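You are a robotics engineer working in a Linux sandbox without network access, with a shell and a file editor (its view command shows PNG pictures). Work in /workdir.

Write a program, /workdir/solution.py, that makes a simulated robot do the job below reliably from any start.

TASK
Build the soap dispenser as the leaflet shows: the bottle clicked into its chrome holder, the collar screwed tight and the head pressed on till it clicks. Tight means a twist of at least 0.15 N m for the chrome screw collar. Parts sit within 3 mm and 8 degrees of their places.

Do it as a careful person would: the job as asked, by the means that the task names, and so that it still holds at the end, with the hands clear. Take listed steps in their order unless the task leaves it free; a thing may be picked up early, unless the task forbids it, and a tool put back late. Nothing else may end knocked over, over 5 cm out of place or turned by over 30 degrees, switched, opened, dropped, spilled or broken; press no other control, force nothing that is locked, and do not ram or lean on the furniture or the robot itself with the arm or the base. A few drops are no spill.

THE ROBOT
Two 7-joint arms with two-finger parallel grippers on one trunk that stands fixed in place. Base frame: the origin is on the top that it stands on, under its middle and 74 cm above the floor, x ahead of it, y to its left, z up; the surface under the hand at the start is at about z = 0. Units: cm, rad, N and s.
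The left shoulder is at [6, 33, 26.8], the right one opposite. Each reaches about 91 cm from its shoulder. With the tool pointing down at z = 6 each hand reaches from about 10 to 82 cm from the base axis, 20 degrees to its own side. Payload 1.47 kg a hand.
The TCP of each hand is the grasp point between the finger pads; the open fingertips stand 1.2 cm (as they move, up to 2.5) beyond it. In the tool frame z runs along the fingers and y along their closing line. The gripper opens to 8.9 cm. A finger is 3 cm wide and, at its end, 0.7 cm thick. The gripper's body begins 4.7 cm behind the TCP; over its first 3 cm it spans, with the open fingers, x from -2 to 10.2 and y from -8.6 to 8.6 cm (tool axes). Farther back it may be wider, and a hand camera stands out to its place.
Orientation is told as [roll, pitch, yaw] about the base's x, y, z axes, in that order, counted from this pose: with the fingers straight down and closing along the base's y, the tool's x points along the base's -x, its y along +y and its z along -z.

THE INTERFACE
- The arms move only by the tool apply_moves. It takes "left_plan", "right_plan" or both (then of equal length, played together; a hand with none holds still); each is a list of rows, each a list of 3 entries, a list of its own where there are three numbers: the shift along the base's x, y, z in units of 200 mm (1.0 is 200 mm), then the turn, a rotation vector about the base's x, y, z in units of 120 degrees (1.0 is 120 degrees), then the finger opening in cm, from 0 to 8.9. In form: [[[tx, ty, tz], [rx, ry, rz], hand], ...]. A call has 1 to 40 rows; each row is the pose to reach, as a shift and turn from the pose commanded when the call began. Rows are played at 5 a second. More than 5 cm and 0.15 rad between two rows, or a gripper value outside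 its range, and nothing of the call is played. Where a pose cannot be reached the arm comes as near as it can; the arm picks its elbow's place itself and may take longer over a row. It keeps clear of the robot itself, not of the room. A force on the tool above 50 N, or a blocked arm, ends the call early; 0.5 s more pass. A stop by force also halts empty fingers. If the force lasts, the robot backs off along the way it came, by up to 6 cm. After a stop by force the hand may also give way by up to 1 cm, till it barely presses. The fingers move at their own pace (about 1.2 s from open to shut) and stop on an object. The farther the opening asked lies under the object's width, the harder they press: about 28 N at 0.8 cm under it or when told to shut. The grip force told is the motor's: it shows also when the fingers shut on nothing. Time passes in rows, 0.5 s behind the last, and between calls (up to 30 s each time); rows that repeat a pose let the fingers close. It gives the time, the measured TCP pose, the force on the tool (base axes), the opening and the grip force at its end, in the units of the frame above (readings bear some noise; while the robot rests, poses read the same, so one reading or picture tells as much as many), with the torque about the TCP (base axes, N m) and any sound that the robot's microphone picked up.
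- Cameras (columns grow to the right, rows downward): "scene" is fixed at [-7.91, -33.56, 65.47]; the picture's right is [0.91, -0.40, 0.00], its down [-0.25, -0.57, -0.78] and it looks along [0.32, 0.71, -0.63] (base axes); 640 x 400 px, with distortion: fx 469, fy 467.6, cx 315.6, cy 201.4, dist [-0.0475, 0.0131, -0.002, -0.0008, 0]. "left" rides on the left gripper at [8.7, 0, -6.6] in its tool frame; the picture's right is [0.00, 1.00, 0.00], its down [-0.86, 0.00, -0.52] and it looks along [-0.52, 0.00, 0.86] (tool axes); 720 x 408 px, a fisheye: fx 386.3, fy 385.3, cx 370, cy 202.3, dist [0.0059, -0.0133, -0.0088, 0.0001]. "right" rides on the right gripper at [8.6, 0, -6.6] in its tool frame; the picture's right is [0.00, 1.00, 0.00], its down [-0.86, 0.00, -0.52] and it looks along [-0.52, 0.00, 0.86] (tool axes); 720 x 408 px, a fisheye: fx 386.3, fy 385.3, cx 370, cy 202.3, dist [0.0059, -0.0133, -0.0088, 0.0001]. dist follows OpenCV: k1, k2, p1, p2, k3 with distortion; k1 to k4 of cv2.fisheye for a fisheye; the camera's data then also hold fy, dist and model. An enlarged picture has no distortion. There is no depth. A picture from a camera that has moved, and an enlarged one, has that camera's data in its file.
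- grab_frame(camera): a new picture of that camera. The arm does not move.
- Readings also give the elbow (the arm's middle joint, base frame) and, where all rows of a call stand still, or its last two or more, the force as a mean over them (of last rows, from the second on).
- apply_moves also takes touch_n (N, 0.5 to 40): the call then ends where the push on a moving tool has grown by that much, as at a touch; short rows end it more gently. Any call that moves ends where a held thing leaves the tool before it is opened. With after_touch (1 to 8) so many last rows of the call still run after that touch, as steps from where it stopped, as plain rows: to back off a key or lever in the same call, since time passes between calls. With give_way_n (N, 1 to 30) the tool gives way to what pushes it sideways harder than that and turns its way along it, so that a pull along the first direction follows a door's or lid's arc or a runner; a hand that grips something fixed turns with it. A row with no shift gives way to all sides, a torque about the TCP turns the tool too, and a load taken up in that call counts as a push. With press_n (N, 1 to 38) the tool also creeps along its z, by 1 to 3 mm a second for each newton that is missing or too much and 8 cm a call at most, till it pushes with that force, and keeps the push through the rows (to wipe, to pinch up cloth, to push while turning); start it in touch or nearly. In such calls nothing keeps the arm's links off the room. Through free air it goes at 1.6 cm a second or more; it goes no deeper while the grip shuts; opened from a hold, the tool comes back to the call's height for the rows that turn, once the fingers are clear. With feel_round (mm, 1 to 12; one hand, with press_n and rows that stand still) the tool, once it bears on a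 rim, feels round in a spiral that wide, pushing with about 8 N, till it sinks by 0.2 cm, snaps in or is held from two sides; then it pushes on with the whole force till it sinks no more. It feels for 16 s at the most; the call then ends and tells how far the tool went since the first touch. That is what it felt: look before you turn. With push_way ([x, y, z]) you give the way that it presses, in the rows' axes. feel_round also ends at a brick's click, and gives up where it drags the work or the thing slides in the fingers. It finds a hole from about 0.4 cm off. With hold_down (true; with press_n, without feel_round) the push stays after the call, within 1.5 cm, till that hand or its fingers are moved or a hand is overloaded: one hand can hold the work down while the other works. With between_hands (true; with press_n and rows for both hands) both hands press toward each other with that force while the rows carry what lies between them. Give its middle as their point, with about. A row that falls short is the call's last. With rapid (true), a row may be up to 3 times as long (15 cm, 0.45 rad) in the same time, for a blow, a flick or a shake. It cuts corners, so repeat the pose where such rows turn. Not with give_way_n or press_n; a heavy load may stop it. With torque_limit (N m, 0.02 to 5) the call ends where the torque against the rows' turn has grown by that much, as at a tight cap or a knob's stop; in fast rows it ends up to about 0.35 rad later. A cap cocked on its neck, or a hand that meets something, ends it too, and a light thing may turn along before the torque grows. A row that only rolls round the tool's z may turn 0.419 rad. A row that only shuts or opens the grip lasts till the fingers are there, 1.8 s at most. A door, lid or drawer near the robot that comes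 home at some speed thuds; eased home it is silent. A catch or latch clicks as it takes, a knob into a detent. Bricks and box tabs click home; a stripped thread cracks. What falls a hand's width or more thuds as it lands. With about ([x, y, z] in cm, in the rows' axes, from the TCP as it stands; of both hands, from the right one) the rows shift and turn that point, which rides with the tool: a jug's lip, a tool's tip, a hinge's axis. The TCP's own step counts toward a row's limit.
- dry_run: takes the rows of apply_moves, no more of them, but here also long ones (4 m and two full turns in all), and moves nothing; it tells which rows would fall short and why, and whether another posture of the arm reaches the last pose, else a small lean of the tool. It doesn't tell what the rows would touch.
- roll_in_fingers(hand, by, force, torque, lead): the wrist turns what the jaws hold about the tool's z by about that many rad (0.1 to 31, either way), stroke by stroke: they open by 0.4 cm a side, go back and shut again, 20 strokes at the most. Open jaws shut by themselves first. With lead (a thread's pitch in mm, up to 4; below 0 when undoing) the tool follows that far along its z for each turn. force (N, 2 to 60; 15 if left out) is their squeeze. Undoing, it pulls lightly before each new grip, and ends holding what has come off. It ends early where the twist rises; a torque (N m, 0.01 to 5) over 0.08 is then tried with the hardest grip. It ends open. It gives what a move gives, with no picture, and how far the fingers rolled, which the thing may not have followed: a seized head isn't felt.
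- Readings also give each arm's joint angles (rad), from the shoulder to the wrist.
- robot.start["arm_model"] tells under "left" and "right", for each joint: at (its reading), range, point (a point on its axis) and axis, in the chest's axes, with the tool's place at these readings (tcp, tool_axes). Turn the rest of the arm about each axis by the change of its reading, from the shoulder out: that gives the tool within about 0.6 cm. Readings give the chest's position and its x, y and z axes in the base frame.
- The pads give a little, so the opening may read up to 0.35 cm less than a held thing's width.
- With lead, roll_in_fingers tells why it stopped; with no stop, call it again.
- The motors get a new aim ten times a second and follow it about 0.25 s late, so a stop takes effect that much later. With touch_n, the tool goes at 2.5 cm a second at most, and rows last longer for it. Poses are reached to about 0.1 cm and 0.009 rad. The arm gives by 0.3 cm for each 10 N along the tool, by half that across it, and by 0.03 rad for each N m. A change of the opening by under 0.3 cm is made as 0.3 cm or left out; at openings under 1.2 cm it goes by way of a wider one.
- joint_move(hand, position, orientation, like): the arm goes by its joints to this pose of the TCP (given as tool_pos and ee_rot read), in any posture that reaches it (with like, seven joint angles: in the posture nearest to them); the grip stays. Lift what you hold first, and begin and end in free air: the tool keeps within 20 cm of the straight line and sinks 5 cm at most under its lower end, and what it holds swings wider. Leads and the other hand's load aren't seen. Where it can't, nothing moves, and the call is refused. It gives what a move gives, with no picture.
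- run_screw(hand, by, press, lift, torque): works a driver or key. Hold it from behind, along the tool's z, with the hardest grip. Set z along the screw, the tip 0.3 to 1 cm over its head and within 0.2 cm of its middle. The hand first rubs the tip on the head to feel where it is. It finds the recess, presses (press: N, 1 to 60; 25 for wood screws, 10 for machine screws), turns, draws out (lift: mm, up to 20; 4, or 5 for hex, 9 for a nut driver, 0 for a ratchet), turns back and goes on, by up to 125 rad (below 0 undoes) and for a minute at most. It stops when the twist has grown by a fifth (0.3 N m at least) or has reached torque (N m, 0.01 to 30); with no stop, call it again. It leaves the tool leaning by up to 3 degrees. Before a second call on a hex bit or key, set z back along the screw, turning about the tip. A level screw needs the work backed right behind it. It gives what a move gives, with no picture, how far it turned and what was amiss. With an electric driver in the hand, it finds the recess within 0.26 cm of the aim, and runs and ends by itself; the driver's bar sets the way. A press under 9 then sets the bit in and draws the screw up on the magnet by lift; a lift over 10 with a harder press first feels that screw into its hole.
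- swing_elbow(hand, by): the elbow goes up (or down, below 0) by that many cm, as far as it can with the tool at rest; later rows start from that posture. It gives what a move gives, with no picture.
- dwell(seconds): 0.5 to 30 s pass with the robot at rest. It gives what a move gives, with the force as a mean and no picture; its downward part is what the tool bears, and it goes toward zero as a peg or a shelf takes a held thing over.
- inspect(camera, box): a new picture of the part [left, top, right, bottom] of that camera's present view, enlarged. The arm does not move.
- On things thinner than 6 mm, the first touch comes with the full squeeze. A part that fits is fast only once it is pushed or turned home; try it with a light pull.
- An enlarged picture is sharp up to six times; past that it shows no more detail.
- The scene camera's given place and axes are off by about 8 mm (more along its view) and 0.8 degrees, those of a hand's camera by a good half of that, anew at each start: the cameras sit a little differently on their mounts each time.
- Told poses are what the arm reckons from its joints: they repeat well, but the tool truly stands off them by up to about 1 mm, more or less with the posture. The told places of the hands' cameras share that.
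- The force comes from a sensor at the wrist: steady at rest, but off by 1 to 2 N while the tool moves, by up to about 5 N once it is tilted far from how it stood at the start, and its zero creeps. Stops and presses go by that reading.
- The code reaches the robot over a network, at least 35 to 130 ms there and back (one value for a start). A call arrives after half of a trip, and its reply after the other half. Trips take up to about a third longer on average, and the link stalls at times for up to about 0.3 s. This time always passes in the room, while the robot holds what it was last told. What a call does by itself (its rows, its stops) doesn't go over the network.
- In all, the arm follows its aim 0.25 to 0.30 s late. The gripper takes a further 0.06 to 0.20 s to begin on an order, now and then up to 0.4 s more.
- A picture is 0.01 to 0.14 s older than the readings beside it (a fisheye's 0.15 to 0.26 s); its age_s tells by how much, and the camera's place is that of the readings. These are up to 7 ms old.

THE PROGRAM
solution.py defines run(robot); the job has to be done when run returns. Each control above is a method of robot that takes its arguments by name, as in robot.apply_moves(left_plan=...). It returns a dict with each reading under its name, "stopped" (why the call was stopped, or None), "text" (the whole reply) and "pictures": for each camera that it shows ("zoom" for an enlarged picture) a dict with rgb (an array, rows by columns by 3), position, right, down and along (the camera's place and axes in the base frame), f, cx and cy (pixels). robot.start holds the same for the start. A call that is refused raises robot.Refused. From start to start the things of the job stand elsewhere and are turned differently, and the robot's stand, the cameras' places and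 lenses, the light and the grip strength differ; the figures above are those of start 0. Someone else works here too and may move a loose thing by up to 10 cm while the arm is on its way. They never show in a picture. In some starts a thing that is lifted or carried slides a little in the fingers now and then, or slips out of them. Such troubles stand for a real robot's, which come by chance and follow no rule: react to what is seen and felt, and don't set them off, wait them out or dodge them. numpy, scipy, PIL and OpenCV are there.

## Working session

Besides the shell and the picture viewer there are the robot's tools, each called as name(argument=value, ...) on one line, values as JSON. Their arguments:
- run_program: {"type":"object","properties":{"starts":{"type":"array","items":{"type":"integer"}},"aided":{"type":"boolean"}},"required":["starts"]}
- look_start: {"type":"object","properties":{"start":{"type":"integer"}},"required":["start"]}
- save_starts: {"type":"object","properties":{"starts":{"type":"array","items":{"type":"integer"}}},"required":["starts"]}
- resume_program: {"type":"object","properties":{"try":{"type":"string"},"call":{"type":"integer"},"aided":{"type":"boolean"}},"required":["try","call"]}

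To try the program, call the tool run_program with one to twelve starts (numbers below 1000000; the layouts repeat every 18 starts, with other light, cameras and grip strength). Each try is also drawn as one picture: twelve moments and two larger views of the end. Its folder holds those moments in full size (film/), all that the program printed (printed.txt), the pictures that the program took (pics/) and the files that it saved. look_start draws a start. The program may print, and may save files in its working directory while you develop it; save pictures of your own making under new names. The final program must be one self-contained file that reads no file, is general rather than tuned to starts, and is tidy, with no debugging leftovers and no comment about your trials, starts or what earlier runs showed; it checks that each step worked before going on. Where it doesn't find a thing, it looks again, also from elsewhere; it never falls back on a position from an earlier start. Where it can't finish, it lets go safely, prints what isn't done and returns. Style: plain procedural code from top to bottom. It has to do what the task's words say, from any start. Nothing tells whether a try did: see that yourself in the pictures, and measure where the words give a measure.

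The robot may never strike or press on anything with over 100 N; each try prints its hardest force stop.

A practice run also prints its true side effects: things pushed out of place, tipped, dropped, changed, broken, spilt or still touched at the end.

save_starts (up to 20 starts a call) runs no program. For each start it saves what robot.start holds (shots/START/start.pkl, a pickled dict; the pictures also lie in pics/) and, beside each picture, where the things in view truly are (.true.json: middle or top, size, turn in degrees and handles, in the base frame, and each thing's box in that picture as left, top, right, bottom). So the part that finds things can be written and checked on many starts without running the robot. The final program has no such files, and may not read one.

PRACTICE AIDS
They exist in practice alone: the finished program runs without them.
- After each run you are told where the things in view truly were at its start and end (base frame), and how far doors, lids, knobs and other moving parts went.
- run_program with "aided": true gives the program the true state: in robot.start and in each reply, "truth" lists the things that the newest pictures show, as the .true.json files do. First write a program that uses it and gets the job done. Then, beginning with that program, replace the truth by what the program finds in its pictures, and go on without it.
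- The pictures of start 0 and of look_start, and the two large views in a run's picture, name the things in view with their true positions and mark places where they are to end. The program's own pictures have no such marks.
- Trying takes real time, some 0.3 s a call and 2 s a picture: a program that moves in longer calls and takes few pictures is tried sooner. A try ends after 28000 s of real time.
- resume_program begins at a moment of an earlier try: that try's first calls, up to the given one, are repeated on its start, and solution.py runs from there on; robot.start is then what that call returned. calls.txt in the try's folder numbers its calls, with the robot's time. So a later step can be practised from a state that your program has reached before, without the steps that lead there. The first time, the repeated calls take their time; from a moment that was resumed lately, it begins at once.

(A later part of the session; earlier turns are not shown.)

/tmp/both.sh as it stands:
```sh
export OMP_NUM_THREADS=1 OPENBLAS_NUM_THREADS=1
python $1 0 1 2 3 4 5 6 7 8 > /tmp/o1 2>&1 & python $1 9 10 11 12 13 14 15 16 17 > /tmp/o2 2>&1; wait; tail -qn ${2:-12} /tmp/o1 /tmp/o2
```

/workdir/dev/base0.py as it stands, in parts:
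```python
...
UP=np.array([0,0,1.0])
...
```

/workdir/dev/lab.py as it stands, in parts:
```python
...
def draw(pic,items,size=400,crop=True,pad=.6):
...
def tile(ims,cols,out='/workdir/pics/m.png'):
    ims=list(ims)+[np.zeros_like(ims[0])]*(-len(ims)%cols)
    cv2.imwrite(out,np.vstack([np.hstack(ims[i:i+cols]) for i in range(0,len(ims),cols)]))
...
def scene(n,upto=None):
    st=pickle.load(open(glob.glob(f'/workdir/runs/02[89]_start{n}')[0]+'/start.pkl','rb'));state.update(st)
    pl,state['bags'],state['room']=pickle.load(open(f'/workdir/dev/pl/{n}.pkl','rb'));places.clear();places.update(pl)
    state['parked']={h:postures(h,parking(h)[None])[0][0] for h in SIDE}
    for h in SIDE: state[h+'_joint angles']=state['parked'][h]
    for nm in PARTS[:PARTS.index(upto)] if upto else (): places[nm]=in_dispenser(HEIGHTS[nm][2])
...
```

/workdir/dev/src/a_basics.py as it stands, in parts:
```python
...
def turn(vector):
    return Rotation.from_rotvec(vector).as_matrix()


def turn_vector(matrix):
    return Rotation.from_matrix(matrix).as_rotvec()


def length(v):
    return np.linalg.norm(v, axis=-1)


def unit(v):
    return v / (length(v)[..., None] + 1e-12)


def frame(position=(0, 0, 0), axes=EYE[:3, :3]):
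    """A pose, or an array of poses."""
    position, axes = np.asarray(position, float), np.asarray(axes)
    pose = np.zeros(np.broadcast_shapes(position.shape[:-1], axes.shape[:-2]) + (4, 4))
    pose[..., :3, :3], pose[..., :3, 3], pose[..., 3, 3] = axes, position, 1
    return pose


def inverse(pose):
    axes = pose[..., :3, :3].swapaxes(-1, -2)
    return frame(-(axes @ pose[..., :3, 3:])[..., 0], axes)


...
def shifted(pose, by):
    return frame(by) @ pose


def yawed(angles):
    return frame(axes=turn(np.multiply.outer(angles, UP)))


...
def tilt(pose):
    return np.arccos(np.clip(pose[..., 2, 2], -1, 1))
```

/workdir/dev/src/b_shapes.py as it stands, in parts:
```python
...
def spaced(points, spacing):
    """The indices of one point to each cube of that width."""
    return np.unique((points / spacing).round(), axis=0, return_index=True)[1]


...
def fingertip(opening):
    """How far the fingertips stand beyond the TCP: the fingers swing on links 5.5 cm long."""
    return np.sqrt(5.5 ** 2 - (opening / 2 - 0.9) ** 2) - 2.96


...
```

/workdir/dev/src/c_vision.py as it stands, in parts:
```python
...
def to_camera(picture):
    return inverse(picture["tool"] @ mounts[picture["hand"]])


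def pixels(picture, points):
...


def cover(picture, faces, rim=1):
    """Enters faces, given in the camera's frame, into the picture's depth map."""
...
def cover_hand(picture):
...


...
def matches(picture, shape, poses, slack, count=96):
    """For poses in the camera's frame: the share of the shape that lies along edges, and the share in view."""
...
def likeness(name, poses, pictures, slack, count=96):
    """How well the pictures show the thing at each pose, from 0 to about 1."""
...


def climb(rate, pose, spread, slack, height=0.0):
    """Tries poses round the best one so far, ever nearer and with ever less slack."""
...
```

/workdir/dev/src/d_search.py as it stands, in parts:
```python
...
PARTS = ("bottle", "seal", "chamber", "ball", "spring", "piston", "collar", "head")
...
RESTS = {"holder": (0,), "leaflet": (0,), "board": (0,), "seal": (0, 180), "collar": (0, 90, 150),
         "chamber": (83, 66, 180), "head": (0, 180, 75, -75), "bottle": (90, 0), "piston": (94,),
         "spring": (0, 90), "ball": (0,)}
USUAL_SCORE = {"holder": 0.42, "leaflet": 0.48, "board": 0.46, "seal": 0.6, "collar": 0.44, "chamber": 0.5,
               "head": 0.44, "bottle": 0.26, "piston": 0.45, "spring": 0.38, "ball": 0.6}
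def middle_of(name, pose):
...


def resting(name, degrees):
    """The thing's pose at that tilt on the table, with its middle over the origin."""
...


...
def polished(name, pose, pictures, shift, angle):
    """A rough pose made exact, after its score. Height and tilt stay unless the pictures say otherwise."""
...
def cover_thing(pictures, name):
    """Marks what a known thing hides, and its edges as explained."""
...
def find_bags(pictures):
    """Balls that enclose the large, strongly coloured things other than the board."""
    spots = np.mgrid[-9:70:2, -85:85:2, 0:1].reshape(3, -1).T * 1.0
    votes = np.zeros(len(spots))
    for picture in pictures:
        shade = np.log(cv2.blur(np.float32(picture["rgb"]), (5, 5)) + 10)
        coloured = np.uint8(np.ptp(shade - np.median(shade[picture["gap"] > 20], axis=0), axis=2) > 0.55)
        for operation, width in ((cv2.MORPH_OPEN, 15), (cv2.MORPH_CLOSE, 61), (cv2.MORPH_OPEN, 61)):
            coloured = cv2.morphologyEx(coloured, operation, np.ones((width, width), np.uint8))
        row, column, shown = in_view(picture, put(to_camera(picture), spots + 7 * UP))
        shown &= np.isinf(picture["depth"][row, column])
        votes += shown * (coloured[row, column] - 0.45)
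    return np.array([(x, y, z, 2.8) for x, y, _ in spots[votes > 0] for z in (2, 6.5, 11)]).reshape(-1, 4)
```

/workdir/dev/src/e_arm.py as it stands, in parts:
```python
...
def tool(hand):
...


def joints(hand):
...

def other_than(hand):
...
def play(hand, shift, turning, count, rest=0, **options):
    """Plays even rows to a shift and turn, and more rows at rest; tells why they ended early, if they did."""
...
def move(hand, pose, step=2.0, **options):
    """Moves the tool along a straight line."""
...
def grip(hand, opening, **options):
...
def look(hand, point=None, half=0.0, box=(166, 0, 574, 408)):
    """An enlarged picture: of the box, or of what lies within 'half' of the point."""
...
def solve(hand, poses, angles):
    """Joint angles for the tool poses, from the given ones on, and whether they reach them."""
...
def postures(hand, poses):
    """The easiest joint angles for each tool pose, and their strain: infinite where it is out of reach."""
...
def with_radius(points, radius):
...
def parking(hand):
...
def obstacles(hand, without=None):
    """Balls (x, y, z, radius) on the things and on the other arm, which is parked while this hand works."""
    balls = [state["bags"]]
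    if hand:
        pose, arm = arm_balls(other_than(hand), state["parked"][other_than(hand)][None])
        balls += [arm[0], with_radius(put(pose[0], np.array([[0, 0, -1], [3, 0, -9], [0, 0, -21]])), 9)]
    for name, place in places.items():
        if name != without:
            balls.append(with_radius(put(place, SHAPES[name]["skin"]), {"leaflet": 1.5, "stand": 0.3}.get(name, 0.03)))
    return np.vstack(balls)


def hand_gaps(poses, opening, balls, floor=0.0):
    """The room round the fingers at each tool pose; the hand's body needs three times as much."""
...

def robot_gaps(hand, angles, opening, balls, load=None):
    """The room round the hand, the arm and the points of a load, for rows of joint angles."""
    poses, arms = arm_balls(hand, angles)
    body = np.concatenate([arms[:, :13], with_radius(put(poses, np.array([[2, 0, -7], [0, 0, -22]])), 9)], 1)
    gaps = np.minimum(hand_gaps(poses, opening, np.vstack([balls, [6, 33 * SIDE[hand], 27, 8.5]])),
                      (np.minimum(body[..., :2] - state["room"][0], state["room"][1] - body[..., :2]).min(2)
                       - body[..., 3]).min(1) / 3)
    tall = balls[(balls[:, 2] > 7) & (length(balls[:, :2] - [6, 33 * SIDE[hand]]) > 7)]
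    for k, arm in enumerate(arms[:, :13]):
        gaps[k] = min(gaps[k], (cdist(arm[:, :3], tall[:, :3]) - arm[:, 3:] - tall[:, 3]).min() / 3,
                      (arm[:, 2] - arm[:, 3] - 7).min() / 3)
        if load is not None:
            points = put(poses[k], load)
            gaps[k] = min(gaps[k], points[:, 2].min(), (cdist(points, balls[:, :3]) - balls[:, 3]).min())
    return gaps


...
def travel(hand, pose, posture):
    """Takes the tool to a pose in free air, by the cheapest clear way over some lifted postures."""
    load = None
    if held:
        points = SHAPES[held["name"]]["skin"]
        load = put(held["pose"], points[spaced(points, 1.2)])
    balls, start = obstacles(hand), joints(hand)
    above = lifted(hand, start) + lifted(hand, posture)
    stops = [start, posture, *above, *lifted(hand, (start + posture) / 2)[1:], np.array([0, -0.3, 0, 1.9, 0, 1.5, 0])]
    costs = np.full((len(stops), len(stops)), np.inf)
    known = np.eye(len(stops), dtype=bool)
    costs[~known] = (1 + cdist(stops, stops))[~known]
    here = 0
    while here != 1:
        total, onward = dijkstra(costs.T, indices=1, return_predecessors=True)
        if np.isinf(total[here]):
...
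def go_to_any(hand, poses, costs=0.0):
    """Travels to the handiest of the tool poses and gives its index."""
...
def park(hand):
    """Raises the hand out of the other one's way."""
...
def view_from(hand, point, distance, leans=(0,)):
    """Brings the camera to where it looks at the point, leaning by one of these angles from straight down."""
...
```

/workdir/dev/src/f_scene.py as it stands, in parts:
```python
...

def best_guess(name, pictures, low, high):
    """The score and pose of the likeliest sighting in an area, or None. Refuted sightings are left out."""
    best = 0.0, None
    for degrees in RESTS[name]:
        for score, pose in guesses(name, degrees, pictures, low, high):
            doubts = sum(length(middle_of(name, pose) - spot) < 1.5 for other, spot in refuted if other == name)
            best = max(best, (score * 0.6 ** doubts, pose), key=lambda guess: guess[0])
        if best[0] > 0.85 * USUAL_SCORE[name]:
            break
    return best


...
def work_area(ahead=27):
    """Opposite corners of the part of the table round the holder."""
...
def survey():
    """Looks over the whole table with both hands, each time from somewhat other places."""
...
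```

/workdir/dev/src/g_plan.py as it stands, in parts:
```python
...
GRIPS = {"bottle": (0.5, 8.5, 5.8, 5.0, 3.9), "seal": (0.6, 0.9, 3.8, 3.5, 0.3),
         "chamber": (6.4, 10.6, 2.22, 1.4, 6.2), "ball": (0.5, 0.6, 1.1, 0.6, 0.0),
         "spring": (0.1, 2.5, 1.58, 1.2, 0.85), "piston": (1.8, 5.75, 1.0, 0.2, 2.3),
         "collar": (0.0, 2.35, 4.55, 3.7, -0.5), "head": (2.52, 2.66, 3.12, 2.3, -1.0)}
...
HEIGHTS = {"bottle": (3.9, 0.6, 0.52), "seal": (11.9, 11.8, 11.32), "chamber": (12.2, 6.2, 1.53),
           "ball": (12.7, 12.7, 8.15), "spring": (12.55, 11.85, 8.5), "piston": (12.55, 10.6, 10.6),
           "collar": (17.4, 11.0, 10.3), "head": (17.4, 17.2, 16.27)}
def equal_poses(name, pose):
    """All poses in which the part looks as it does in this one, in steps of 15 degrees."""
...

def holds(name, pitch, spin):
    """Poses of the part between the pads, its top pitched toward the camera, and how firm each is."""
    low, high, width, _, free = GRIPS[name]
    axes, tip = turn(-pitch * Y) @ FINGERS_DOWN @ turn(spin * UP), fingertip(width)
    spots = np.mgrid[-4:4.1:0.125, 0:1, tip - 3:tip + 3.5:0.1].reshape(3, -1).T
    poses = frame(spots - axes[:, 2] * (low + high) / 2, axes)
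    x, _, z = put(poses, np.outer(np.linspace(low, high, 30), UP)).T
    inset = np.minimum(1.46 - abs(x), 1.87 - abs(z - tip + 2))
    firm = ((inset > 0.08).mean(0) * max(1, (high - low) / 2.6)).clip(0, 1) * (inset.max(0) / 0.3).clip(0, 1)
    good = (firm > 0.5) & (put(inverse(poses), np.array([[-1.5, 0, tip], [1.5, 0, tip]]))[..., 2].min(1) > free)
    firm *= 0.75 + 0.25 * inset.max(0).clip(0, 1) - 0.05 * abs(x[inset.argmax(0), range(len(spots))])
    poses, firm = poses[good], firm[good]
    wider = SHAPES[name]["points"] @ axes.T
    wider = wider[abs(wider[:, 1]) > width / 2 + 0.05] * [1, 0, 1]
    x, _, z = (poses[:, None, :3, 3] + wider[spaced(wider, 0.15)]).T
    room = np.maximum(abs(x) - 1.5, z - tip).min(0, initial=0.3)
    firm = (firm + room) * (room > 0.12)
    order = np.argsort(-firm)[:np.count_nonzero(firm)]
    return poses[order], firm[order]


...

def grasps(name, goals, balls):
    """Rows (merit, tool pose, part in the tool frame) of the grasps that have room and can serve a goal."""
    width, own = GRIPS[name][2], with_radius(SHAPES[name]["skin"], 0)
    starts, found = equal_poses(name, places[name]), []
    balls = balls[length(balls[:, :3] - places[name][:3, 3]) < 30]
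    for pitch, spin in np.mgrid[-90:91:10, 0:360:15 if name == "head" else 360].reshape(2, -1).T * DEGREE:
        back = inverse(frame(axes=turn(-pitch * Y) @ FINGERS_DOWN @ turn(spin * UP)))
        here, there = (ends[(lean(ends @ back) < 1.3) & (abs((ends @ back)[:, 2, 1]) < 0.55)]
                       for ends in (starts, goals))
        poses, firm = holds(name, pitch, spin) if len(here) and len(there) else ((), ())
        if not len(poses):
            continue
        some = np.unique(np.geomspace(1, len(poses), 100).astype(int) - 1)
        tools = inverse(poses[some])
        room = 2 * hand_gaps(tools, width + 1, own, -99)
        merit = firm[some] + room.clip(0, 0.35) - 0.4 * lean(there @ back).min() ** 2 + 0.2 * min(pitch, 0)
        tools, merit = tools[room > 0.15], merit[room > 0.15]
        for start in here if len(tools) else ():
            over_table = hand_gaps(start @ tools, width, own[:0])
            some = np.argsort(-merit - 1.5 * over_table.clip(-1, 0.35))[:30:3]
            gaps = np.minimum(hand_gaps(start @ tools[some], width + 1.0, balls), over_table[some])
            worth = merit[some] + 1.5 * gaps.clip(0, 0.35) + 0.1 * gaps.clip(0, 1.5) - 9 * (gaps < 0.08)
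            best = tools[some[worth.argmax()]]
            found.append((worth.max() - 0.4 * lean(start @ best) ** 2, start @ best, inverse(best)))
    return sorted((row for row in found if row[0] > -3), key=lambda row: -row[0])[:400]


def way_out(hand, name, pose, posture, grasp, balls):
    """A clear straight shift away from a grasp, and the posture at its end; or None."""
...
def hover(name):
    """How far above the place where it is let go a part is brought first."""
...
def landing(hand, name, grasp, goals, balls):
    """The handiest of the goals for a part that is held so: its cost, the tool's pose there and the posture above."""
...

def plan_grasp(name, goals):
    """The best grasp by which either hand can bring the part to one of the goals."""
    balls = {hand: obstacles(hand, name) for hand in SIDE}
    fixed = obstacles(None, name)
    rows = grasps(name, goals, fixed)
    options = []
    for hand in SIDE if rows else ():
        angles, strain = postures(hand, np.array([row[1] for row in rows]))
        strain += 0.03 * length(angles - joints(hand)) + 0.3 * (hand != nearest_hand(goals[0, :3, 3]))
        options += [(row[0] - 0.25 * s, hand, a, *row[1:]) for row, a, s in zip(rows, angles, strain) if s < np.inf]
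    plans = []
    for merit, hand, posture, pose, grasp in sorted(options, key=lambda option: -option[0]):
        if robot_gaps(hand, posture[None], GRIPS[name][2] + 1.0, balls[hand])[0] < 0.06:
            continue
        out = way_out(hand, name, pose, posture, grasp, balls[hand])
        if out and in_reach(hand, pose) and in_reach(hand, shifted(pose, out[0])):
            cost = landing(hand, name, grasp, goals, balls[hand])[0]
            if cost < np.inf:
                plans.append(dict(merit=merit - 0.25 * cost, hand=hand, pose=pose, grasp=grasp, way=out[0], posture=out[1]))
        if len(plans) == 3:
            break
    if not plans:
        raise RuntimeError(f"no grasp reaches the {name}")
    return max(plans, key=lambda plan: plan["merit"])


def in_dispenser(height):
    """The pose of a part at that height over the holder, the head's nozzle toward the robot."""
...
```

View /workdir/pics/m.png

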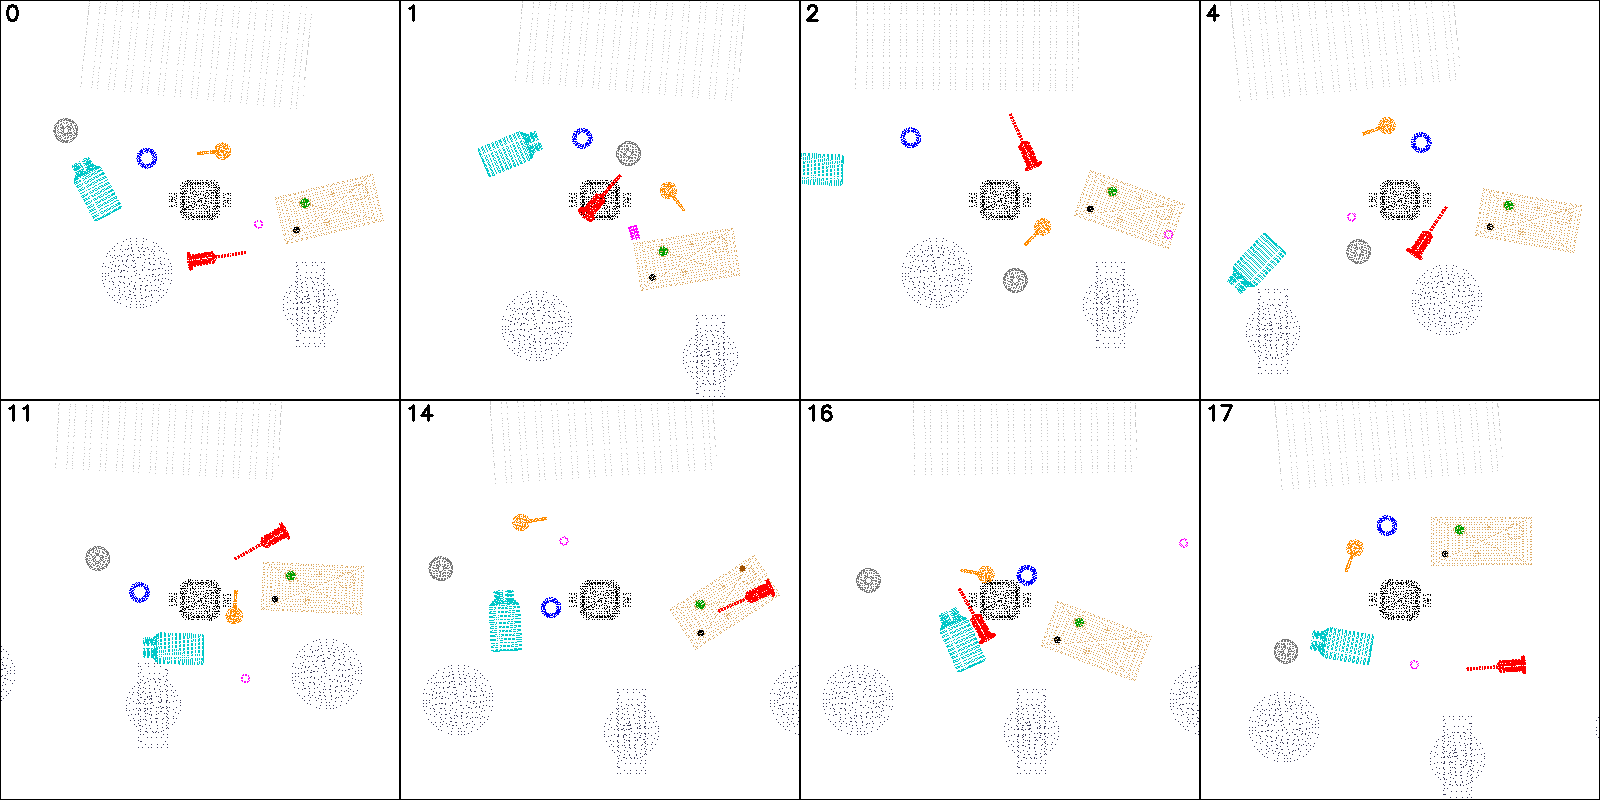

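```bash
cd /workdir/dev/src && python - <<'EOF'
import re
def sub(f,a,b,n=1):
    s=open(f).read(); assert s.count(a)>=1,(f,a); open(f,'w').write(s.replace(a,b))
sub('g_plan.py','def holds(name, pitch, spin):','def holds(name, axes, free):')
sub('g_plan.py','"""Poses of the part between the pads, its top pitched toward the camera, and how firm each is."""\n    low, high, width, _, free = GRIPS[name]\n    axes, tip = turn(-pitch * Y) @ FINGERS_DOWN @ turn(spin * UP), fingertip(width)',
 '"""Poses of the part between the pads that leave its lower end free, and how firm each is."""\n    low, high, width = GRIPS[name][:3]\n    tip = fingertip(width)')
sub('g_plan.py','def grasps(name, goals, balls):','def grasps(name, goals, free, balls):')
sub('g_plan.py','holds(name, pitch, spin) if','holds(name, back[:3, :3].T, free) if')
sub('g_plan.py','def plan_grasp(name, goals):\n    """The best grasp by which either hand can bring the part to one of the goals."""','def plan_grasp(name, goals, free):\n    """The best grasp by which either hand can bring the part to one of the goals, or None."""')
sub('g_plan.py','rows = grasps(name, goals, fixed)','rows = grasps(name, goals, free, fixed)')
sub('g_plan.py','''    if not plans:
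        raise RuntimeError(f"no grasp reaches the {name}")
    return max(plans, key=lambda plan: plan["merit"])''','''    return max(plans, key=lambda plan: plan["merit"], default=None)''')
s=open('g_plan.py').read().rstrip()+'''


def free_places(name):
    """Poses of the part at rest on a few open stretches of the table, its top never toward the leaflet."""
    low, high = work_area(18)
    spots = np.mgrid[20:high[0]:2, low[1]:high[1]:2, 0:1].reshape(3, -1).T * 1.0
    balls = np.vstack([obstacles(None, name), with_radius(in_dispenser(15)[:3, 3], 3)])
    room = (cdist(spots[:, :2], balls[:, :2]) - balls[:, 3] - 0.5 * balls[:, 2].clip(0, 22)).min(1)
    spots = spots[np.argsort(0.03 * length(spots - places[name][:3, 3]) - room.clip(0, 10))]
    spots = [spots[0], spots[(length(spots - spots[0]) > 20).argmax()]]
    poses = yawed(np.arange(12) * np.pi / 6) @ resting(name, RESTS[name][0])
    return np.concatenate([shifted(poses[poses[:, 0, 2] < 0.3], spot + 0.05 * UP) for spot in spots])


'''
open('g_plan.py','w').write(s)
sub('e_arm.py','''"""Balls (x, y, z, radius) on the things and on the other arm, which is parked while this hand works."""''','''"""Balls (x, y, z, radius) on the things and, if a hand is given, on the other arm."""''')
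sub('e_arm.py','state["parked"][other_than(hand)][None])','joints(other_than(hand))[None])')
sub('e_arm.py','if name != without:','if name not in (without, held.get("name")):')
sub('e_arm.py','''def robot_gaps(hand, angles, opening, balls, load=None):
    """The room round the hand, the arm and the points of a load, for rows of joint angles."""''','''def load_points():
    """Some points of the held part in the tool frame, or None."""
    if not held:
        return None
    points = SHAPES[held["name"]]["skin"]
    return put(held["pose"], points[spaced(points, 1.2)])


def robot_gaps(hand, angles, opening, balls, load=None):
    """The room round the hand, the arm and the points of a load, for rows of joint angles."""''')
sub('e_arm.py','''    load = None
    if held:
        points = SHAPES[held["name"]]["skin"]
        load = put(held["pose"], points[spaced(points, 1.2)])
    balls, start = obstacles(hand), joints(hand)''','''    balls, start = obstacles(hand), joints(hand)
    load = load_points() if held.get("hand") == hand else None''')
sub('d_search.py','''    return np.array([(x, y, z, 2.8)''','''    if "board" in places:
        votes *= length(spots - places["board"][:3, 3]) > 15
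    return np.array([(x, y, z, 2.8)''')
sub('f_scene.py','''def best_guess(name, pictures, low, high):''','''def best_guess(name, pictures, low, high, enough=0.85):''')
sub('f_scene.py','if best[0] > 0.85 * USUAL','if best[0] > enough * USUAL')
EOF
cat > h_handle.py <<'EOF'
# ---------------------------------------------------------------- close looks

def size_of(name):
    return length(SHAPES[name]["points"] - SHAPES[name]["height"] / 2 * UP).max()


def look_past_hand(hand, point=None, half=0.0):
    """A picture in which all is marked that the hand and its load hide."""
    picture = cover_hand(look(hand, point, half))
    if held:
        cover(picture, put(inverse(mounts[hand]) @ held["pose"], SHAPES[held["name"]]["faces"]), 15)
    return picture


def is_clear(hand, path):
    """Whether the tool can follow these poses from where it is."""
    angles, reached = solve(hand, path, np.tile(joints(hand), (len(path), 1)))
    gaps = robot_gaps(hand, angles, state[hand + "_opening"], obstacles(hand), load_points())
    return reached.all() and gaps.min() > min(0.5, 0.9 * gaps[0]) and in_reach(hand, path[-1], True)


def close_pictures(hand, name):
    """Two pictures of a thing: from here, and after a level step to where the camera is most nearly over it."""
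    pictures, middle = [look_past_hand(hand)], middle_of(name, places[name])
    steps = np.mgrid[-12:13:2, -12:13:2, 0:1].reshape(3, -1).T
    cameras = shifted(tool(hand), steps) @ mounts[hand]
    merit = (matches(pictures[0], SHAPES[name], inverse(cameras) @ places[name], 1)[1]
             + 2 * unit(cameras[:, :3, 3] - middle)[:, 2] - 0.02 * abs(length(steps) - 6))
    for step in steps[np.argsort(-merit)[:40:2]]:
        if is_clear(hand, shifted(tool(hand), np.linspace(STILL, step, 6))):
            glide(hand, shifted(tool(hand), step))
            break
    pictures.append(look_past_hand(hand, middle, size_of(name) + 2))
    for other in set(places) - {name, held.get("name")}:
        cover_thing(pictures, other)
    return pictures


def find_near(name, pictures):
    """Seeks a loose part where it was last seen, then farther round, and notes its place."""
    spot = middle_of(name, places[name])
    found = [polished(name, places[name], pictures, 0.3, 0.1)]
    for reach, needed in ((3.5, 0.8), (13, 0.55)):
        found.append(best_guess(name, pictures, spot[:2] - reach, spot[:2] + reach, 1.5))
        score, pose = max(found, key=lambda guess: guess[0])
        if score > needed * USUAL_SCORE[name]:
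            places[name] = pose
            return
    refuted.append((name, spot))
    lose(name, "is not where it was seen")


def refit_neighbours(name, pictures):
    """Makes the places of the loose parts beside this one more exact."""
    for other in loose_parts():
        if other != name and length(middle_of(other, places[other]) - middle_of(name, places[name])) < 10:
            places[other] = fit(other, places[other], pictures, [0.2, 0.2, 0, 0, 0, 0.04])


def loose_parts():
    return [name for name in PARTS if name in places and name not in built]


def lose(name, why):
    """Forgets the part's place, so that it is sought anew."""
    held.clear()
    taken.add(name)
    del places[name]
    raise RuntimeError(f"the {name} {why}")


# ---------------------------------------------------------------- taking and setting down

def glide(hand, pose, step=2.0, **options):
    """A straight move that nothing should stop."""
    stopped = move(hand, pose, step, **options)
    if stopped and not held and "left the tool" in stopped:
        stopped = move(hand, pose, step, **options)
    feel_load()
    if stopped:
        raise RuntimeError(stopped)


def feel_load():
    if held and state[held["hand"] + "_gripper_force"] < 4 or held and state[held["hand"] + "_opening"] < GRIPS[held["name"]][2] - 0.45:
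        lose(held["name"], "has slipped out of the fingers")


def back_off():
    """Returns a hand that is among the things to where it came from."""
    if state["way back"]:
        hand, pose = state["way back"]
        state["way back"] = None
        glide(hand, pose, 1.0)


def park_both():
    back_off()
    for hand in SIDE:
        park(hand)


def nearest_to(pose, poses):
    return poses[abs(poses - pose)[:, :3, :3].sum((1, 2)).argmin()]


def close_in(name, plan):
    """Goes to the planned grasp by way of a close look; tells whether the part lies as the plan has it."""
    hand, opening = plan["hand"], GRIPS[name][2] + 1.0
    grip(hand, opening)
    travel(hand, shifted(plan["pose"], plan["way"]), plan["posture"])
    pictures = close_pictures(hand, name)
    find_near(name, pictures)
    refit_neighbours(name, pictures)
    pose = nearest_to(plan["pose"], equal_poses(name, places[name]) @ inverse(plan["grasp"]))
    change, path = abs(pose - plan["pose"]), shifted(pose, np.linspace(STILL, plan["way"], 12))
    if change[:3, 3].max() > 1.5 or change[:3, :3].max() > 0.2 or hand_gaps(path, opening, obstacles(hand, name)).min() < 0.04:
        return False
    state["way back"] = hand, path[-1]
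    glide(hand, path[-1])
    for k in (3, 1, 0):
        if move(hand, path[k], 0.4, touch_n=5) and move(hand, path[k], 0.1, touch_n=4):
            break
    if length((tool(hand) - pose)[:3, 3]) > 0.3:
        raise RuntimeError(f"the hand met something on its way to the {name}")
    picture = look_past_hand(hand, middle_of(name, places[name]), size_of(name) + 1)
    return likeness(name, places[name][None], [picture], 0.15)[0] > 0.3 * USUAL_SCORE[name]


def pick_up(name, goals, free):
    """Lifts the part in a grasp that serves one of the goals; tells whether there is such a grasp."""
    for _ in range(4):
        park_both()
        plan = plan_grasp(name, goals, free)
        if not plan:
            return False
        if close_in(name, plan):
            break
    else:
        raise RuntimeError(f"the {name} does not lie as it seemed to")
    hand, (width, squeeze) = plan["hand"], GRIPS[name][2:4]
    pose = nearest_to(plan["grasp"], inverse(tool(hand)) @ equal_poses(name, places[name]))
    grip(hand, squeeze)
    if abs(state[hand + "_opening"] - width + 0.05) > 0.25 or state[hand + "_gripper_force"] < 4:
        grip(hand, width + 1.0)
        raise RuntimeError(f"the fingers did not take the {name}")
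    held.update(hand=hand, name=name, pose=shifted(pose, -middle_of(name, pose) * Y), goals=goals)
    taken.add(name)
    if move(hand, shifted(tool(hand), plan["way"] / 2), 0.4, touch_n=10):
        feel_load()
        let_go()
        raise RuntimeError(f"the {name} is caught on something")
    back_off()
    return True


def measure_load():
    """Finds how the part lies in the fingers now."""
    hand, name = held["hand"], held["name"]
    axes = tool(hand)
    pictures = [cover_hand(look(hand, middle_of(name, axes @ held["pose"]), size_of(name) + 1.5))]

    def rate(tries, slack):
        return likeness(name, axes @ tries, pictures, slack)

    kept = fit(name, axes @ held["pose"], pictures, [0.1, 0.03, 0.02, 0, 0.01, 0], 0.15, axes)
    slid = climb(rate, held["pose"], [0.5, 0, 0.5, 0, 0.1, 0], 0.5, SHAPES[name]["height"] / 2)
    slid = fit(name, axes @ slid, pictures, [0.3, 0.03, 0.3, 0, 0.1, 0], 0.15, axes)
    poses = inverse(axes) @ np.array([kept, slid])
    held["pose"] = poses[(rate(poses, 0.05) * [1.2, 1] - [0, 0.03]).argmax()]


def carry():
    """Brings the held part over the handiest of its goals, and gives that goal."""
    hand, name = held["hand"], held["name"]
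    measure_load()
    _, pose, posture = landing(hand, name, held["pose"], held["goals"], obstacles(hand))
    if pose is None:
        raise RuntimeError(f"the {name} cannot be brought to its place as it is held")
    travel(hand, shifted(pose, hover(name) * UP), posture)
    state["way back"] = hand, tool(hand)
    return pose @ held["pose"]


def let_go():
    hand, name = held["hand"], held["name"]
    places[name] = tool(hand) @ held["pose"]
    held.clear()
    grip(hand, GRIPS[name][2] + 0.5)
    grip(hand, GRIPS[name][2] + 1.2)


def set_down():
    """Puts the held part on an open stretch of the table."""
    hand = held["hand"]
    held["goals"] = free_places(held["name"])
    goal = carry()
    measure_load()
    pose = goal @ inverse(held["pose"])
    glide(hand, shifted(pose, 3 * UP))
    move(hand, shifted(pose, -0.1 * UP), 0.15, touch_n=3)
    feel_load()
    let_go()
    back_off()


def set_aside(name):
    """Moves a part to an open stretch of the table; tells whether a hand could get at it."""
    goals = free_places(name)
    if not pick_up(name, goals, 0.2 if tilt(goals[0]) < 1 else -9):
        return False
    set_down()
    return True


def blocks_holder(name):
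    points = put(inverse(places["holder"]) @ places[name], SHAPES[name]["skin"])
    return abs(points[:, :2]).max(1).min() < 3.2


def fetch(name):
    """Takes up the part so that it can go in. What hinders that, or the part itself, is put elsewhere first."""
    goals = equal_poses(name, in_dispenser(HEIGHTS[name][1]))
    for _ in range(8):
        blocking = [other for other in loose_parts() if other != name and not built and blocks_holder(other)]
        wanted = blocking[0] if blocking else name
        if set_aside(wanted) if blocking else pick_up(name, goals, GRIPS[name][4]):
            if held:
                return
        elif state["studied"] != wanted:
            study(wanted)
        else:
            state["studied"] = None
            spot = middle_of(wanted, places[wanted])
            near = sorted(loose_parts(), key=lambda other: length(middle_of(other, places[other]) - spot))
            if not any(set_aside(other) for other in near[:3]):
                break
    raise RuntimeError(f"no hand can get at the {name}")


def study(name):
    """Takes a nearer look at a loose part."""
    spot, state["studied"] = middle_of(name, places[name]), name
    hand = with_either_hand(spot, lambda hand: view_from(hand, spot, 28, (0, 0.3, 0.6)))
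    pictures = close_pictures(hand, name)
    find_near(name, pictures)
    refit_neighbours(name, pictures)


def with_either_hand(spot, action):
    """Does the action with the hand that has the spot in easier reach, or else the other; gives the hand."""
    first, second = sorted(SIDE, key=lambda hand: abs(length(spot[:2] - [6, 33 * SIDE[hand]]) - 38))
    try:
        action(first)
        return first
    except RuntimeError:
        action(second)
        return second


EOF
cat > i_steps.py <<'EOF'
# ---------------------------------------------------------------- putting a part in

# part -> the thing that it is aimed at, and the hardest push on it while it is in the fingers
ENTRIES = {"bottle": ("holder", 8), "seal": ("holder", 3), "chamber": ("seal", 3), "ball": ("chamber", 3),
           "spring": ("chamber", 3), "piston": ("chamber", 28), "collar": ("piston", 3), "head": ("piston", 38)}


def height_of(hand):
    return tool(hand)[2, 3]


def press(hand, force, done):
    """Pushes down ever harder, giving way to the sides, till done() or up to that force; then eases off."""
    pushes = []
    for push in range(3, force + 1, 5):
        play(hand, STILL, STILL, 6, press_n=push, give_way_n=1, push_way=[0, 0, -1])
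        if done():
            break
        pushes.append(push)
    for push in reversed(pushes):
        play(hand, STILL, STILL, 3, press_n=push, give_way_n=1, push_way=[0, 0, -1])


def aim(hand, name):
    """The point on the table under the top of a built-in thing, as this hand sees it from where it is."""
    pictures = close_pictures(hand, name)
    lean_by = 0.03 * (name == "piston")
    spread = [0.2, 0.2, 0.05, lean_by, lean_by, 0.01 * (name == "holder")]
    pose = climb(lambda tries, slack: likeness(name, tries, pictures, slack), places[name], spread, 0.25)
    pose = fit(name, pose, pictures, spread, 0.1)
    if likeness(name, pose[None], pictures, 0.08)[0] > 0.1:
        places[name] = pose
    return put(places[name], SHAPES[name]["height"] * UP[None])[0] * [1, 1, 0]


def lower(goal):
    """Lowers the held part to its goal, feeling round wherever it is stopped; tells whether it got there."""
    hand, name = held["hand"], held["name"]
    pose, force = goal @ inverse(held["pose"]), ENTRIES[name][1]
    clicks = state["sounds"].count("snap")

    def arrived():
        if name == "head":
            return state["sounds"].count("snap") > clicks and height_of(hand) < pose[2, 3] + 0.45
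        return height_of(hand) < pose[2, 3] + 0.3

    for gap in (1.5, 0.8, 0.4):
        move(hand, shifted(pose, (HEIGHTS[name][0] - HEIGHTS[name][1] + gap) * UP), 0.5, touch_n=4)
    for k in range(12 if force < 10 else 2):
        aside = shifted(pose, 0.08 * np.sqrt(k) * turn(2.4 * k * UP) @ X)
        if k:
            move(hand, shifted(tool(hand), 0.6 * UP))
            move(hand, shifted(aside, (height_of(hand) - 0.3 - pose[2, 3]) * UP))
        move(hand, aside, 0.12, touch_n=3)
        feel_load()
        if not arrived():
            press(hand, force, arrived)
            feel_load()
        if arrived():
            return True
    return False


def put_in(name):
    """Brings the held part into the dispenser and lets it go there."""
    hand, goal = held["hand"], carry()
    above = tool(hand)
    for _ in range(3):
        spot = aim(hand, ENTRIES[name][0])
        goal = nearest_to(goal, equal_poses(name, in_dispenser(0)))
        goal[:3, 3] = spot + HEIGHTS[name][1] * UP
        glide(hand, above)
        measure_load()
        above = shifted(goal @ inverse(held["pose"]), hover(name) * UP)
        state["way back"] = hand, above
        if lower(goal):
            let_go()
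            if name == "chamber":
                grip(hand, 4.6)
            back_off()
            return
        glide(hand, shifted(tool(hand), (above[2, 3] - height_of(hand)) * UP), 0.5)
    raise RuntimeError(f"the {name} does not go in")


# ---------------------------------------------------------------- making each part fast

def stand_over(height, opening):
    """Brings a hand, fingers down, to 4 cm over that height of the dispenser; gives the hand."""
    poses = in_dispenser(height + 6.5) @ yawed(np.arange(24) * np.pi / 12) @ frame(axes=FINGERS_DOWN)

    def go(hand):
        park(other_than(hand))
        grip(hand, opening)
        go_to_any(hand, poses)
        state["way back"] = hand, tool(hand)

    return with_either_hand(poses[0, :3, 3], go)


def see_on_dispenser(hand, name):
    """Finds the part about where it was let go, and notes its place."""
    pictures = close_pictures(hand, name)
    spread = [0.15, 0.15, 0.3, 0.03, 0.03, 0.05]
    height = SHAPES[name]["height"] / 2
    pose = climb(lambda tries, slack: likeness(name, tries, pictures, slack), places[name], spread, 0.3, height)
    places[name] = fit(name, pose, pictures, spread, 0.1)
    if likeness(name, places[name][None], pictures, 0.08)[0] < 0.3 * USUAL_SCORE[name]:
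        state["placed"] = False
        lose(name, "is not on the dispenser")


def come_down(hand, spot, height):
    """Sets the tool straight over a spot and lowers it till the fingertips are at that height."""
    pose = tool(hand)
    pose[:3, :3] = turn(np.cross(pose[:3, 2], -UP)) @ pose[:3, :3]
    pose[:2, 3] = spot[:2]
    glide(hand, pose)
    state["way back"] = hand, pose
    for gap in (1.0, 0.4, 0):
        move(hand, shifted(pose, (height + gap + fingertip(openings[hand]) - pose[2, 3]) * UP), 0.5, touch_n=4)


def press_on(hand, spot, height, force, done):
    """Presses the fingertips on what stands at about that height; gives the height that it has afterwards."""
    come_down(hand, spot, height + 0.4)
    move(hand, shifted(tool(hand), -1.2 * UP), 0.1, touch_n=3)
    press(hand, force, done)
    top = height_of(hand) - fingertip(openings[hand])
    back_off()
    return top


def bottle_is_clicked():
    return state["sounds"][-1:] == ["snap"]


def click_bottle():
    hand = stand_over(12, 2.6)
    see_on_dispenser(hand, "bottle")
    top = press_on(hand, places["holder"][:3, 3], 12.2, 38, bottle_is_clicked)
    return bottle_is_clicked() and abs(top - 11.9) < 0.3


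def seat_seal():
    hand = stand_over(12.7, 2.0)
    see_on_dispenser(hand, "seal")
    return abs(press_on(hand, places["seal"][:3, 3], 12.8, 38, lambda: False) - 12.15) < 0.25


def seat_chamber():
    places["chamber"] = in_dispenser(HEIGHTS["chamber"][2])
    hand = stand_over(16, 2.0)
    see_on_dispenser(hand, "chamber")
    return abs(press_on(hand, places["seal"][:3, 3], 12.6, 13, lambda: False) - 12.45) < 0.25


def see_in_bore(name):
    spot = in_dispenser(12.5)[:3, 3]
    hand = with_either_hand(spot, lambda hand: (grip(hand, 8.9), view_from(hand, spot, 19)))
    picture = look(hand, spot, 2)
    return True


def seat_piston():
    hand = stand_over(17.4, 0.0)
    see_on_dispenser(hand, "piston")
    return abs(places["piston"][2, 3] - HEIGHTS["piston"][2]) < 0.3


def roll(hand, angle, **options):
    return play(hand, STILL, angle * UP, 1 + int(abs(angle) / (0.2 if options else 0.35)), **options)


def screw_collar():
    """Turns the collar on, stroke by stroke, till it takes twice the twist that counts as tight."""
    hand = stand_over(17.4, 5.6)
    see_on_dispenser(hand, "collar")
    come_down(hand, middle_of("collar", places["collar"]), 11.5)
    middle = tool(hand)
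    rolled = middle @ yawed(np.linspace(0, -1.5, 7))
    back = max(k for k in range(7) if k == 0 or is_clear(hand, rolled[:k + 1]))
    on = max(k for k in range(7) if k == 0 or is_clear(hand, middle @ yawed(np.linspace(0, 0.25 * k, k + 1))))
    stroke, twist = 0.25 * (back + on), 0.0
    for _ in range(int(25 / max(stroke, 0.5))):
        start = rolled[back].copy()
        roll(hand, turn_vector((middle @ inverse(tool(hand)))[:3, :3])[2] + 0.25 * back)
        move(hand, start)
        zero = state[hand + "_moment"][2]
        grip(hand, GRIPS["collar"][3])
        if roll(hand, -stroke, press_n=4, give_way_n=1, torque_limit=0.1):
            for _ in range(14):
                roll(hand, -0.02)
                twist = state[hand + "_moment"][2] - zero
                if twist > 0.3:
                    break
        grip(hand, 5.6)
        if twist > 0.3:
            break
    roll(hand, turn_vector((middle @ inverse(tool(hand)))[:3, :3])[2])
    back_off()
    places["collar"] = in_dispenser(HEIGHTS["collar"][2])
    see_on_dispenser(hand, "collar")
    return twist > 0.3 and places["collar"][2, 3] < HEIGHTS["collar"][2] + 0.3


def check_head():
    hand = stand_over(19.1, 0.0)
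    see_on_dispenser(hand, "head")
    return places["head"][2, 3] < HEIGHTS["head"][2] + 0.3


FINISH = {"bottle": click_bottle, "seal": seat_seal, "chamber": seat_chamber, "ball": lambda: see_in_bore("ball"),
          "spring": lambda: see_in_bore("spring"), "piston": seat_piston, "collar": screw_collar, "head": check_head}


def build_in(name):
    if not state["placed"]:
        if name not in places:
            survey()
        if name not in places:
            raise RuntimeError(f"the {name} is not in sight")
        fetch(name)
        put_in(name)
        state["placed"] = True
    done = FINISH[name]()
    state["placed"] = False
    if not done:
        raise RuntimeError(f"the {name} is not home")
    places[name] = in_dispenser(HEIGHTS[name][2])
    built.append(name)


# ---------------------------------------------------------------- the job

def begin(robot):
    state.update(robot.start, robot=robot, lenses=robot.start["pictures"], sounds=[], bags=np.zeros((0, 4)),
                 room=np.array([[-50, -60], [75, 70]]), placed=False, studied=None)
    state["way back"] = None
    state["parked"] = {hand: postures(hand, parking(hand)[None])[0][0] for hand in SIDE}
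    places["stand"] = EYE
    for hand in SIDE:
        mounts[hand], openings[hand] = CAMERA_MOUNT, 8.9


def raise_hands():
    for hand in SIDE:
        move(hand, shifted(tool(hand), max(0, 42 - height_of(hand)) * UP), touch_n=15)
    for hand in sorted(SIDE, key=lambda hand: -SIDE[hand] * tool(hand)[1, 3]):
        park(hand)


def tidy_up():
    """After a mishap: draws the hand back and puts down what it still holds."""
    feel_load()
    back_off()
    if held:
        set_down()


def run(robot):
    begin(robot)
    for _ in range(12):
        try:
            tidy_up()
            if "holder" not in places:
                raise_hands()
            for name in PARTS[len(built):]:
                build_in(name)
            park_both()
            print("The dispenser is built.")
            return
        except (RuntimeError, robot.Refused) as trouble:
            print("Trying again:", trouble)
    print("Not done:", ", ".join(PARTS[len(built):]))
EOF
cat > /tmp/p2.py <<'EOF'
exec(open('/workdir/dev/lab.py').read())
in_reach=lambda *a,**k:True
def pick_up(name,goals,free):
    p=plan_grasp(name,goals,free)
    if not p: out.append(name[:2]+' none');return False
    g=p['grasp'];held.update(hand=p['hand'],name=name,pose=g,goals=goals)
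    out.append(f"{name[:2]} {p['hand'][0]} {np.degrees(np.arctan2(g[0,2],-g[2,2])):.0f}° m{p['merit']:.1f}"+('' if p['way'][2]>7.99 else f" w{p['way'].round()}"));return True
def set_down():
    h,nm=held['hand'],held['name'];pose=landing(h,nm,held['pose'],held['goals'],obstacles(h))[1]
    places[nm]=pose@held['pose'];held.clear();out.append(f'->{middle_of(nm,places[nm])[:2].round()}')
def study(n): state['studied']=n
for n in map(int,sys.argv[1:]):
    if n not in (0,1,2,4,11,12,14,16,17): continue
    scene(n);built.clear();state['studied']=None;out=[];t=time.time()
    b=state['bags'];state['bags']=b[length(b[:,:2]-places['board'][:2,3])>15]
    if n==17: print(places['seal'])
    for nm in PARTS[:5]:
        try: fetch(nm)
        except RuntimeError as e: out.append(f'{nm} FAIL')
        held.clear();places[nm]=in_dispenser(HEIGHTS[nm][2]);built.append(nm)
    print(n,'|'.join(out),round(time.time()-t),flush=True)
EOF
time bash /tmp/both.sh /tmp/p2.py
```

```text
0 bo l 60° m1.5|se l 0° m1.8|ch none|ch none|ch none|sp l 0° m1.8|->[ 36. -11.]|ch none|ch none|ch none|ba l 0° m1.7|->[32. 35.]|ch none|ch none|ch none|pi none|he l -10° m2.2|->[30.  5.]|ch none|ch none|ch none|pi none|he l 0° m2.3|->[30.  5.]|chamber FAIL|ba l 0° m1.5|sp l 0° m1.6 69
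1 ch none|ch none|ch none|co r 0° m1.9|->[38. -9.]|ch none|ch none|ch none|sp none|se l 0° m2.0|->[ 26. -17.]|ch none|ch none|ch none|sp none|he l 0° m2.3|->[37.  2.]|ch none|ch none|ch none|sp none|pi none|bottle FAIL|se l 0° m2.0|ch none|ch none|ch none|sp none|pi none|chamber FAIL|ba l 0° m1.9|sp none|sp none|sp none|pi none|he l 0° m2.3|->[41. 38.]|sp none|sp none|sp none|pi none|co r 0° m1.9|->[38. -9.]|sp none|sp none|sp none|pi none|co r 0° m1.9|->[38. -9.]|sp none|sp none|sp none|pi none|co r 0° m1.9|->[38. -9.]|spring FAIL 174
2 bo none|bo none|bo l -90° m1.9|->[36. -5.]|bo l -50° m1.5|se l 0° m1.8|ch l 70° m0.8|ba l 0° m1.8|sp l 0° m1.5 8
4 bo none|bo none|bo r -90° m1.8|->[ 38. -42.]|bo r -50° m1.4 w[ 3. -1.  7.]|se r 0° m2.0|ch l 70° m0.6|ba l 20° m1.7|sp r 0° m1.6 10
11 bo none|bo none|bo l -90° m1.7 w[ 0. -4.  7.]|->[34. 21.]|bo r 60° m1.6|se r 0° m2.0|ch r 70° m1.4|ba l 0° m1.9|sp l 20° m1.4 11
12 sp r 0° m1.8|->[ 36. -39.]|bo r 60° m1.6|se r 0° m2.0|ch r 70° m1.3|ba l 0° m1.9|sp r 0° m1.7 9
14 bo l 50° m1.7|se l 0° m1.9|ch none|ch none|ch none|pi none|ba r 0° m1.7|->[ 38. -10.]|ch none|ch none|ch none|pi none|ba r 0° m1.6|->[ 38. -10.]|ch none|ch none|ch none|pi none|ba r 0° m1.6|->[ 38. -10.]|ch none|ch none|ch none|pi none|ba r 0° m1.6|->[ 38. -10.]|chamber FAIL|ba l 0° m1.7|sp l 0° m1.7 106
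16 bo none|bo none|bo r -60° m1.3|->[ 36. -12.]|bo l 50° m1.6|se l 0° m1.7|ch none|ch none|ch none|he r -10° m1.6 w[ 1. -0.  8.]|->[ 37. -13.]|ch none|ch none|ch none|ba l 0° m1.7|->[42. 34.]|ch none|ch none|ch none|pi none|co l 0° m1.8|->[40. -4.]|ch none|ch none|ch none|pi none|co l 0° m1.9|->[36. 24.]|chamber FAIL|ba l 0° m1.7|sp l 0° m1.7 76
[[-0.958  0.286  0.    44.294]
 [ 0.286  0.958 -0.    13.459]
 [-0.    -0.    -1.     0.9  ]
 [ 0.     0.     0.     1.   ]]
17 bo l -50° m1.4 w[0. 3. 8.]|se none|se none|se none|he l 0° m2.3|->[41. 28.]|se none|se none|se none|ba r 0° m1.7|->[ 28. -19.]|se none|se none|se none|pi none|he l 0° m2.3|->[42. 29.]|se none|se none|se none|pi none|he l 0° m2.3|->[41. 30.]|seal FAIL|ch l 70° m1.4|ba l 0° m1.7|sp l 0° m1.7 68
real	4m31.452s
user	8m30.696s
sys	0m5.632s
```

```bash
cd /workdir && cat > /tmp/p3.py <<'EOF'
exec(open('/workdir/dev/lab.py').read())
in_reach=lambda *a,**k:True
from collections import Counter
def why(name,goals,free):
    balls = {hand: obstacles(hand, name) for hand in SIDE}
    rows = grasps(name, goals, free,obstacles(None, name));c=Counter(rows=len(rows))
    for hand in SIDE if rows else ():
        angles, strain = postures(hand, np.array([row[1] for row in rows]))
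        for (m,pose,grasp),a,s in list(zip(rows,angles,strain))[:150]:
            if s==np.inf: c[hand+' ik']+=1;continue
            if robot_gaps(hand, a[None], GRIPS[name][2] + 1.0, balls[hand])[0] < 0.06: c[hand+' gap']+=1;continue
            if not way_out(hand, name, pose, a, grasp, balls[hand]): c[hand+' way']+=1;continue
            if landing(hand, name, grasp, goals, balls[hand])[0]==np.inf: c[hand+' land']+=1;continue
            c[hand+' ok']+=1
    return dict(c)
if __name__=='__main__':
  for n,upto,nm in ((0,'chamber','chamber'),(1,None,'chamber'),(1,'spring','spring'),(14,'chamber','chamber'),(16,'chamber','chamber'),(16,None,'chamber')):
    scene(n,upto);b=state['bags'];state['bags']=b[length(b[:,:2]-places['board'][:2,3])>15]
    print(n,nm,places[nm][:3,2:].T.round(2).tolist(),why(nm,free_places(nm),-9))
EOF
python /tmp/p3.py
```

```text
0 chamber [[-0.15, 0.98, 0.12], [9.93, 12.35, 0.38]] {'rows': 5, 'left ik': 5, 'right gap': 5}
1 chamber [[-0.68, 0.59, 0.44], [34.62, 17.21, 0.21]] {'rows': 1, 'left gap': 1, 'right gap': 1}
1 spring [[-0.97, -0.26, -0.0], [25.01, 14.83, 0.78]] {'rows': 2, 'left land': 2, 'right land': 2}
14 chamber [[0.41, -0.91, 0.12], [22.91, -16.53, 1.05]] {'rows': 0}
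16 chamber [[-0.86, -0.49, 0.12], [27.06, 13.7, 0.93]] {'rows': 0}
16 chamber [[-0.86, -0.49, 0.12], [27.06, 13.7, 0.93]] {'rows': 0}
```

```bash
cd /workdir && cat > /tmp/t.py <<'EOF'
exec(open('/workdir/dev/lab.py').read())
ims=[]
for n,nm in ((0,'chamber'),(1,'chamber'),(14,'chamber'),(16,'chamber')):
    P,T,st=load(n);scene(n)
    P=sorted(P,key=lambda p:length(pixels(p,put(to_camera(p),middle_of(nm,places[nm])[None]))[0]-360))
    for p in P[:2]: ims.append(draw(p,[(SHAPES[nm],places[nm])],400,pad=1.1))
tile(ims,4)
EOF
python /tmp/t.py
```

```text
(no output)
```

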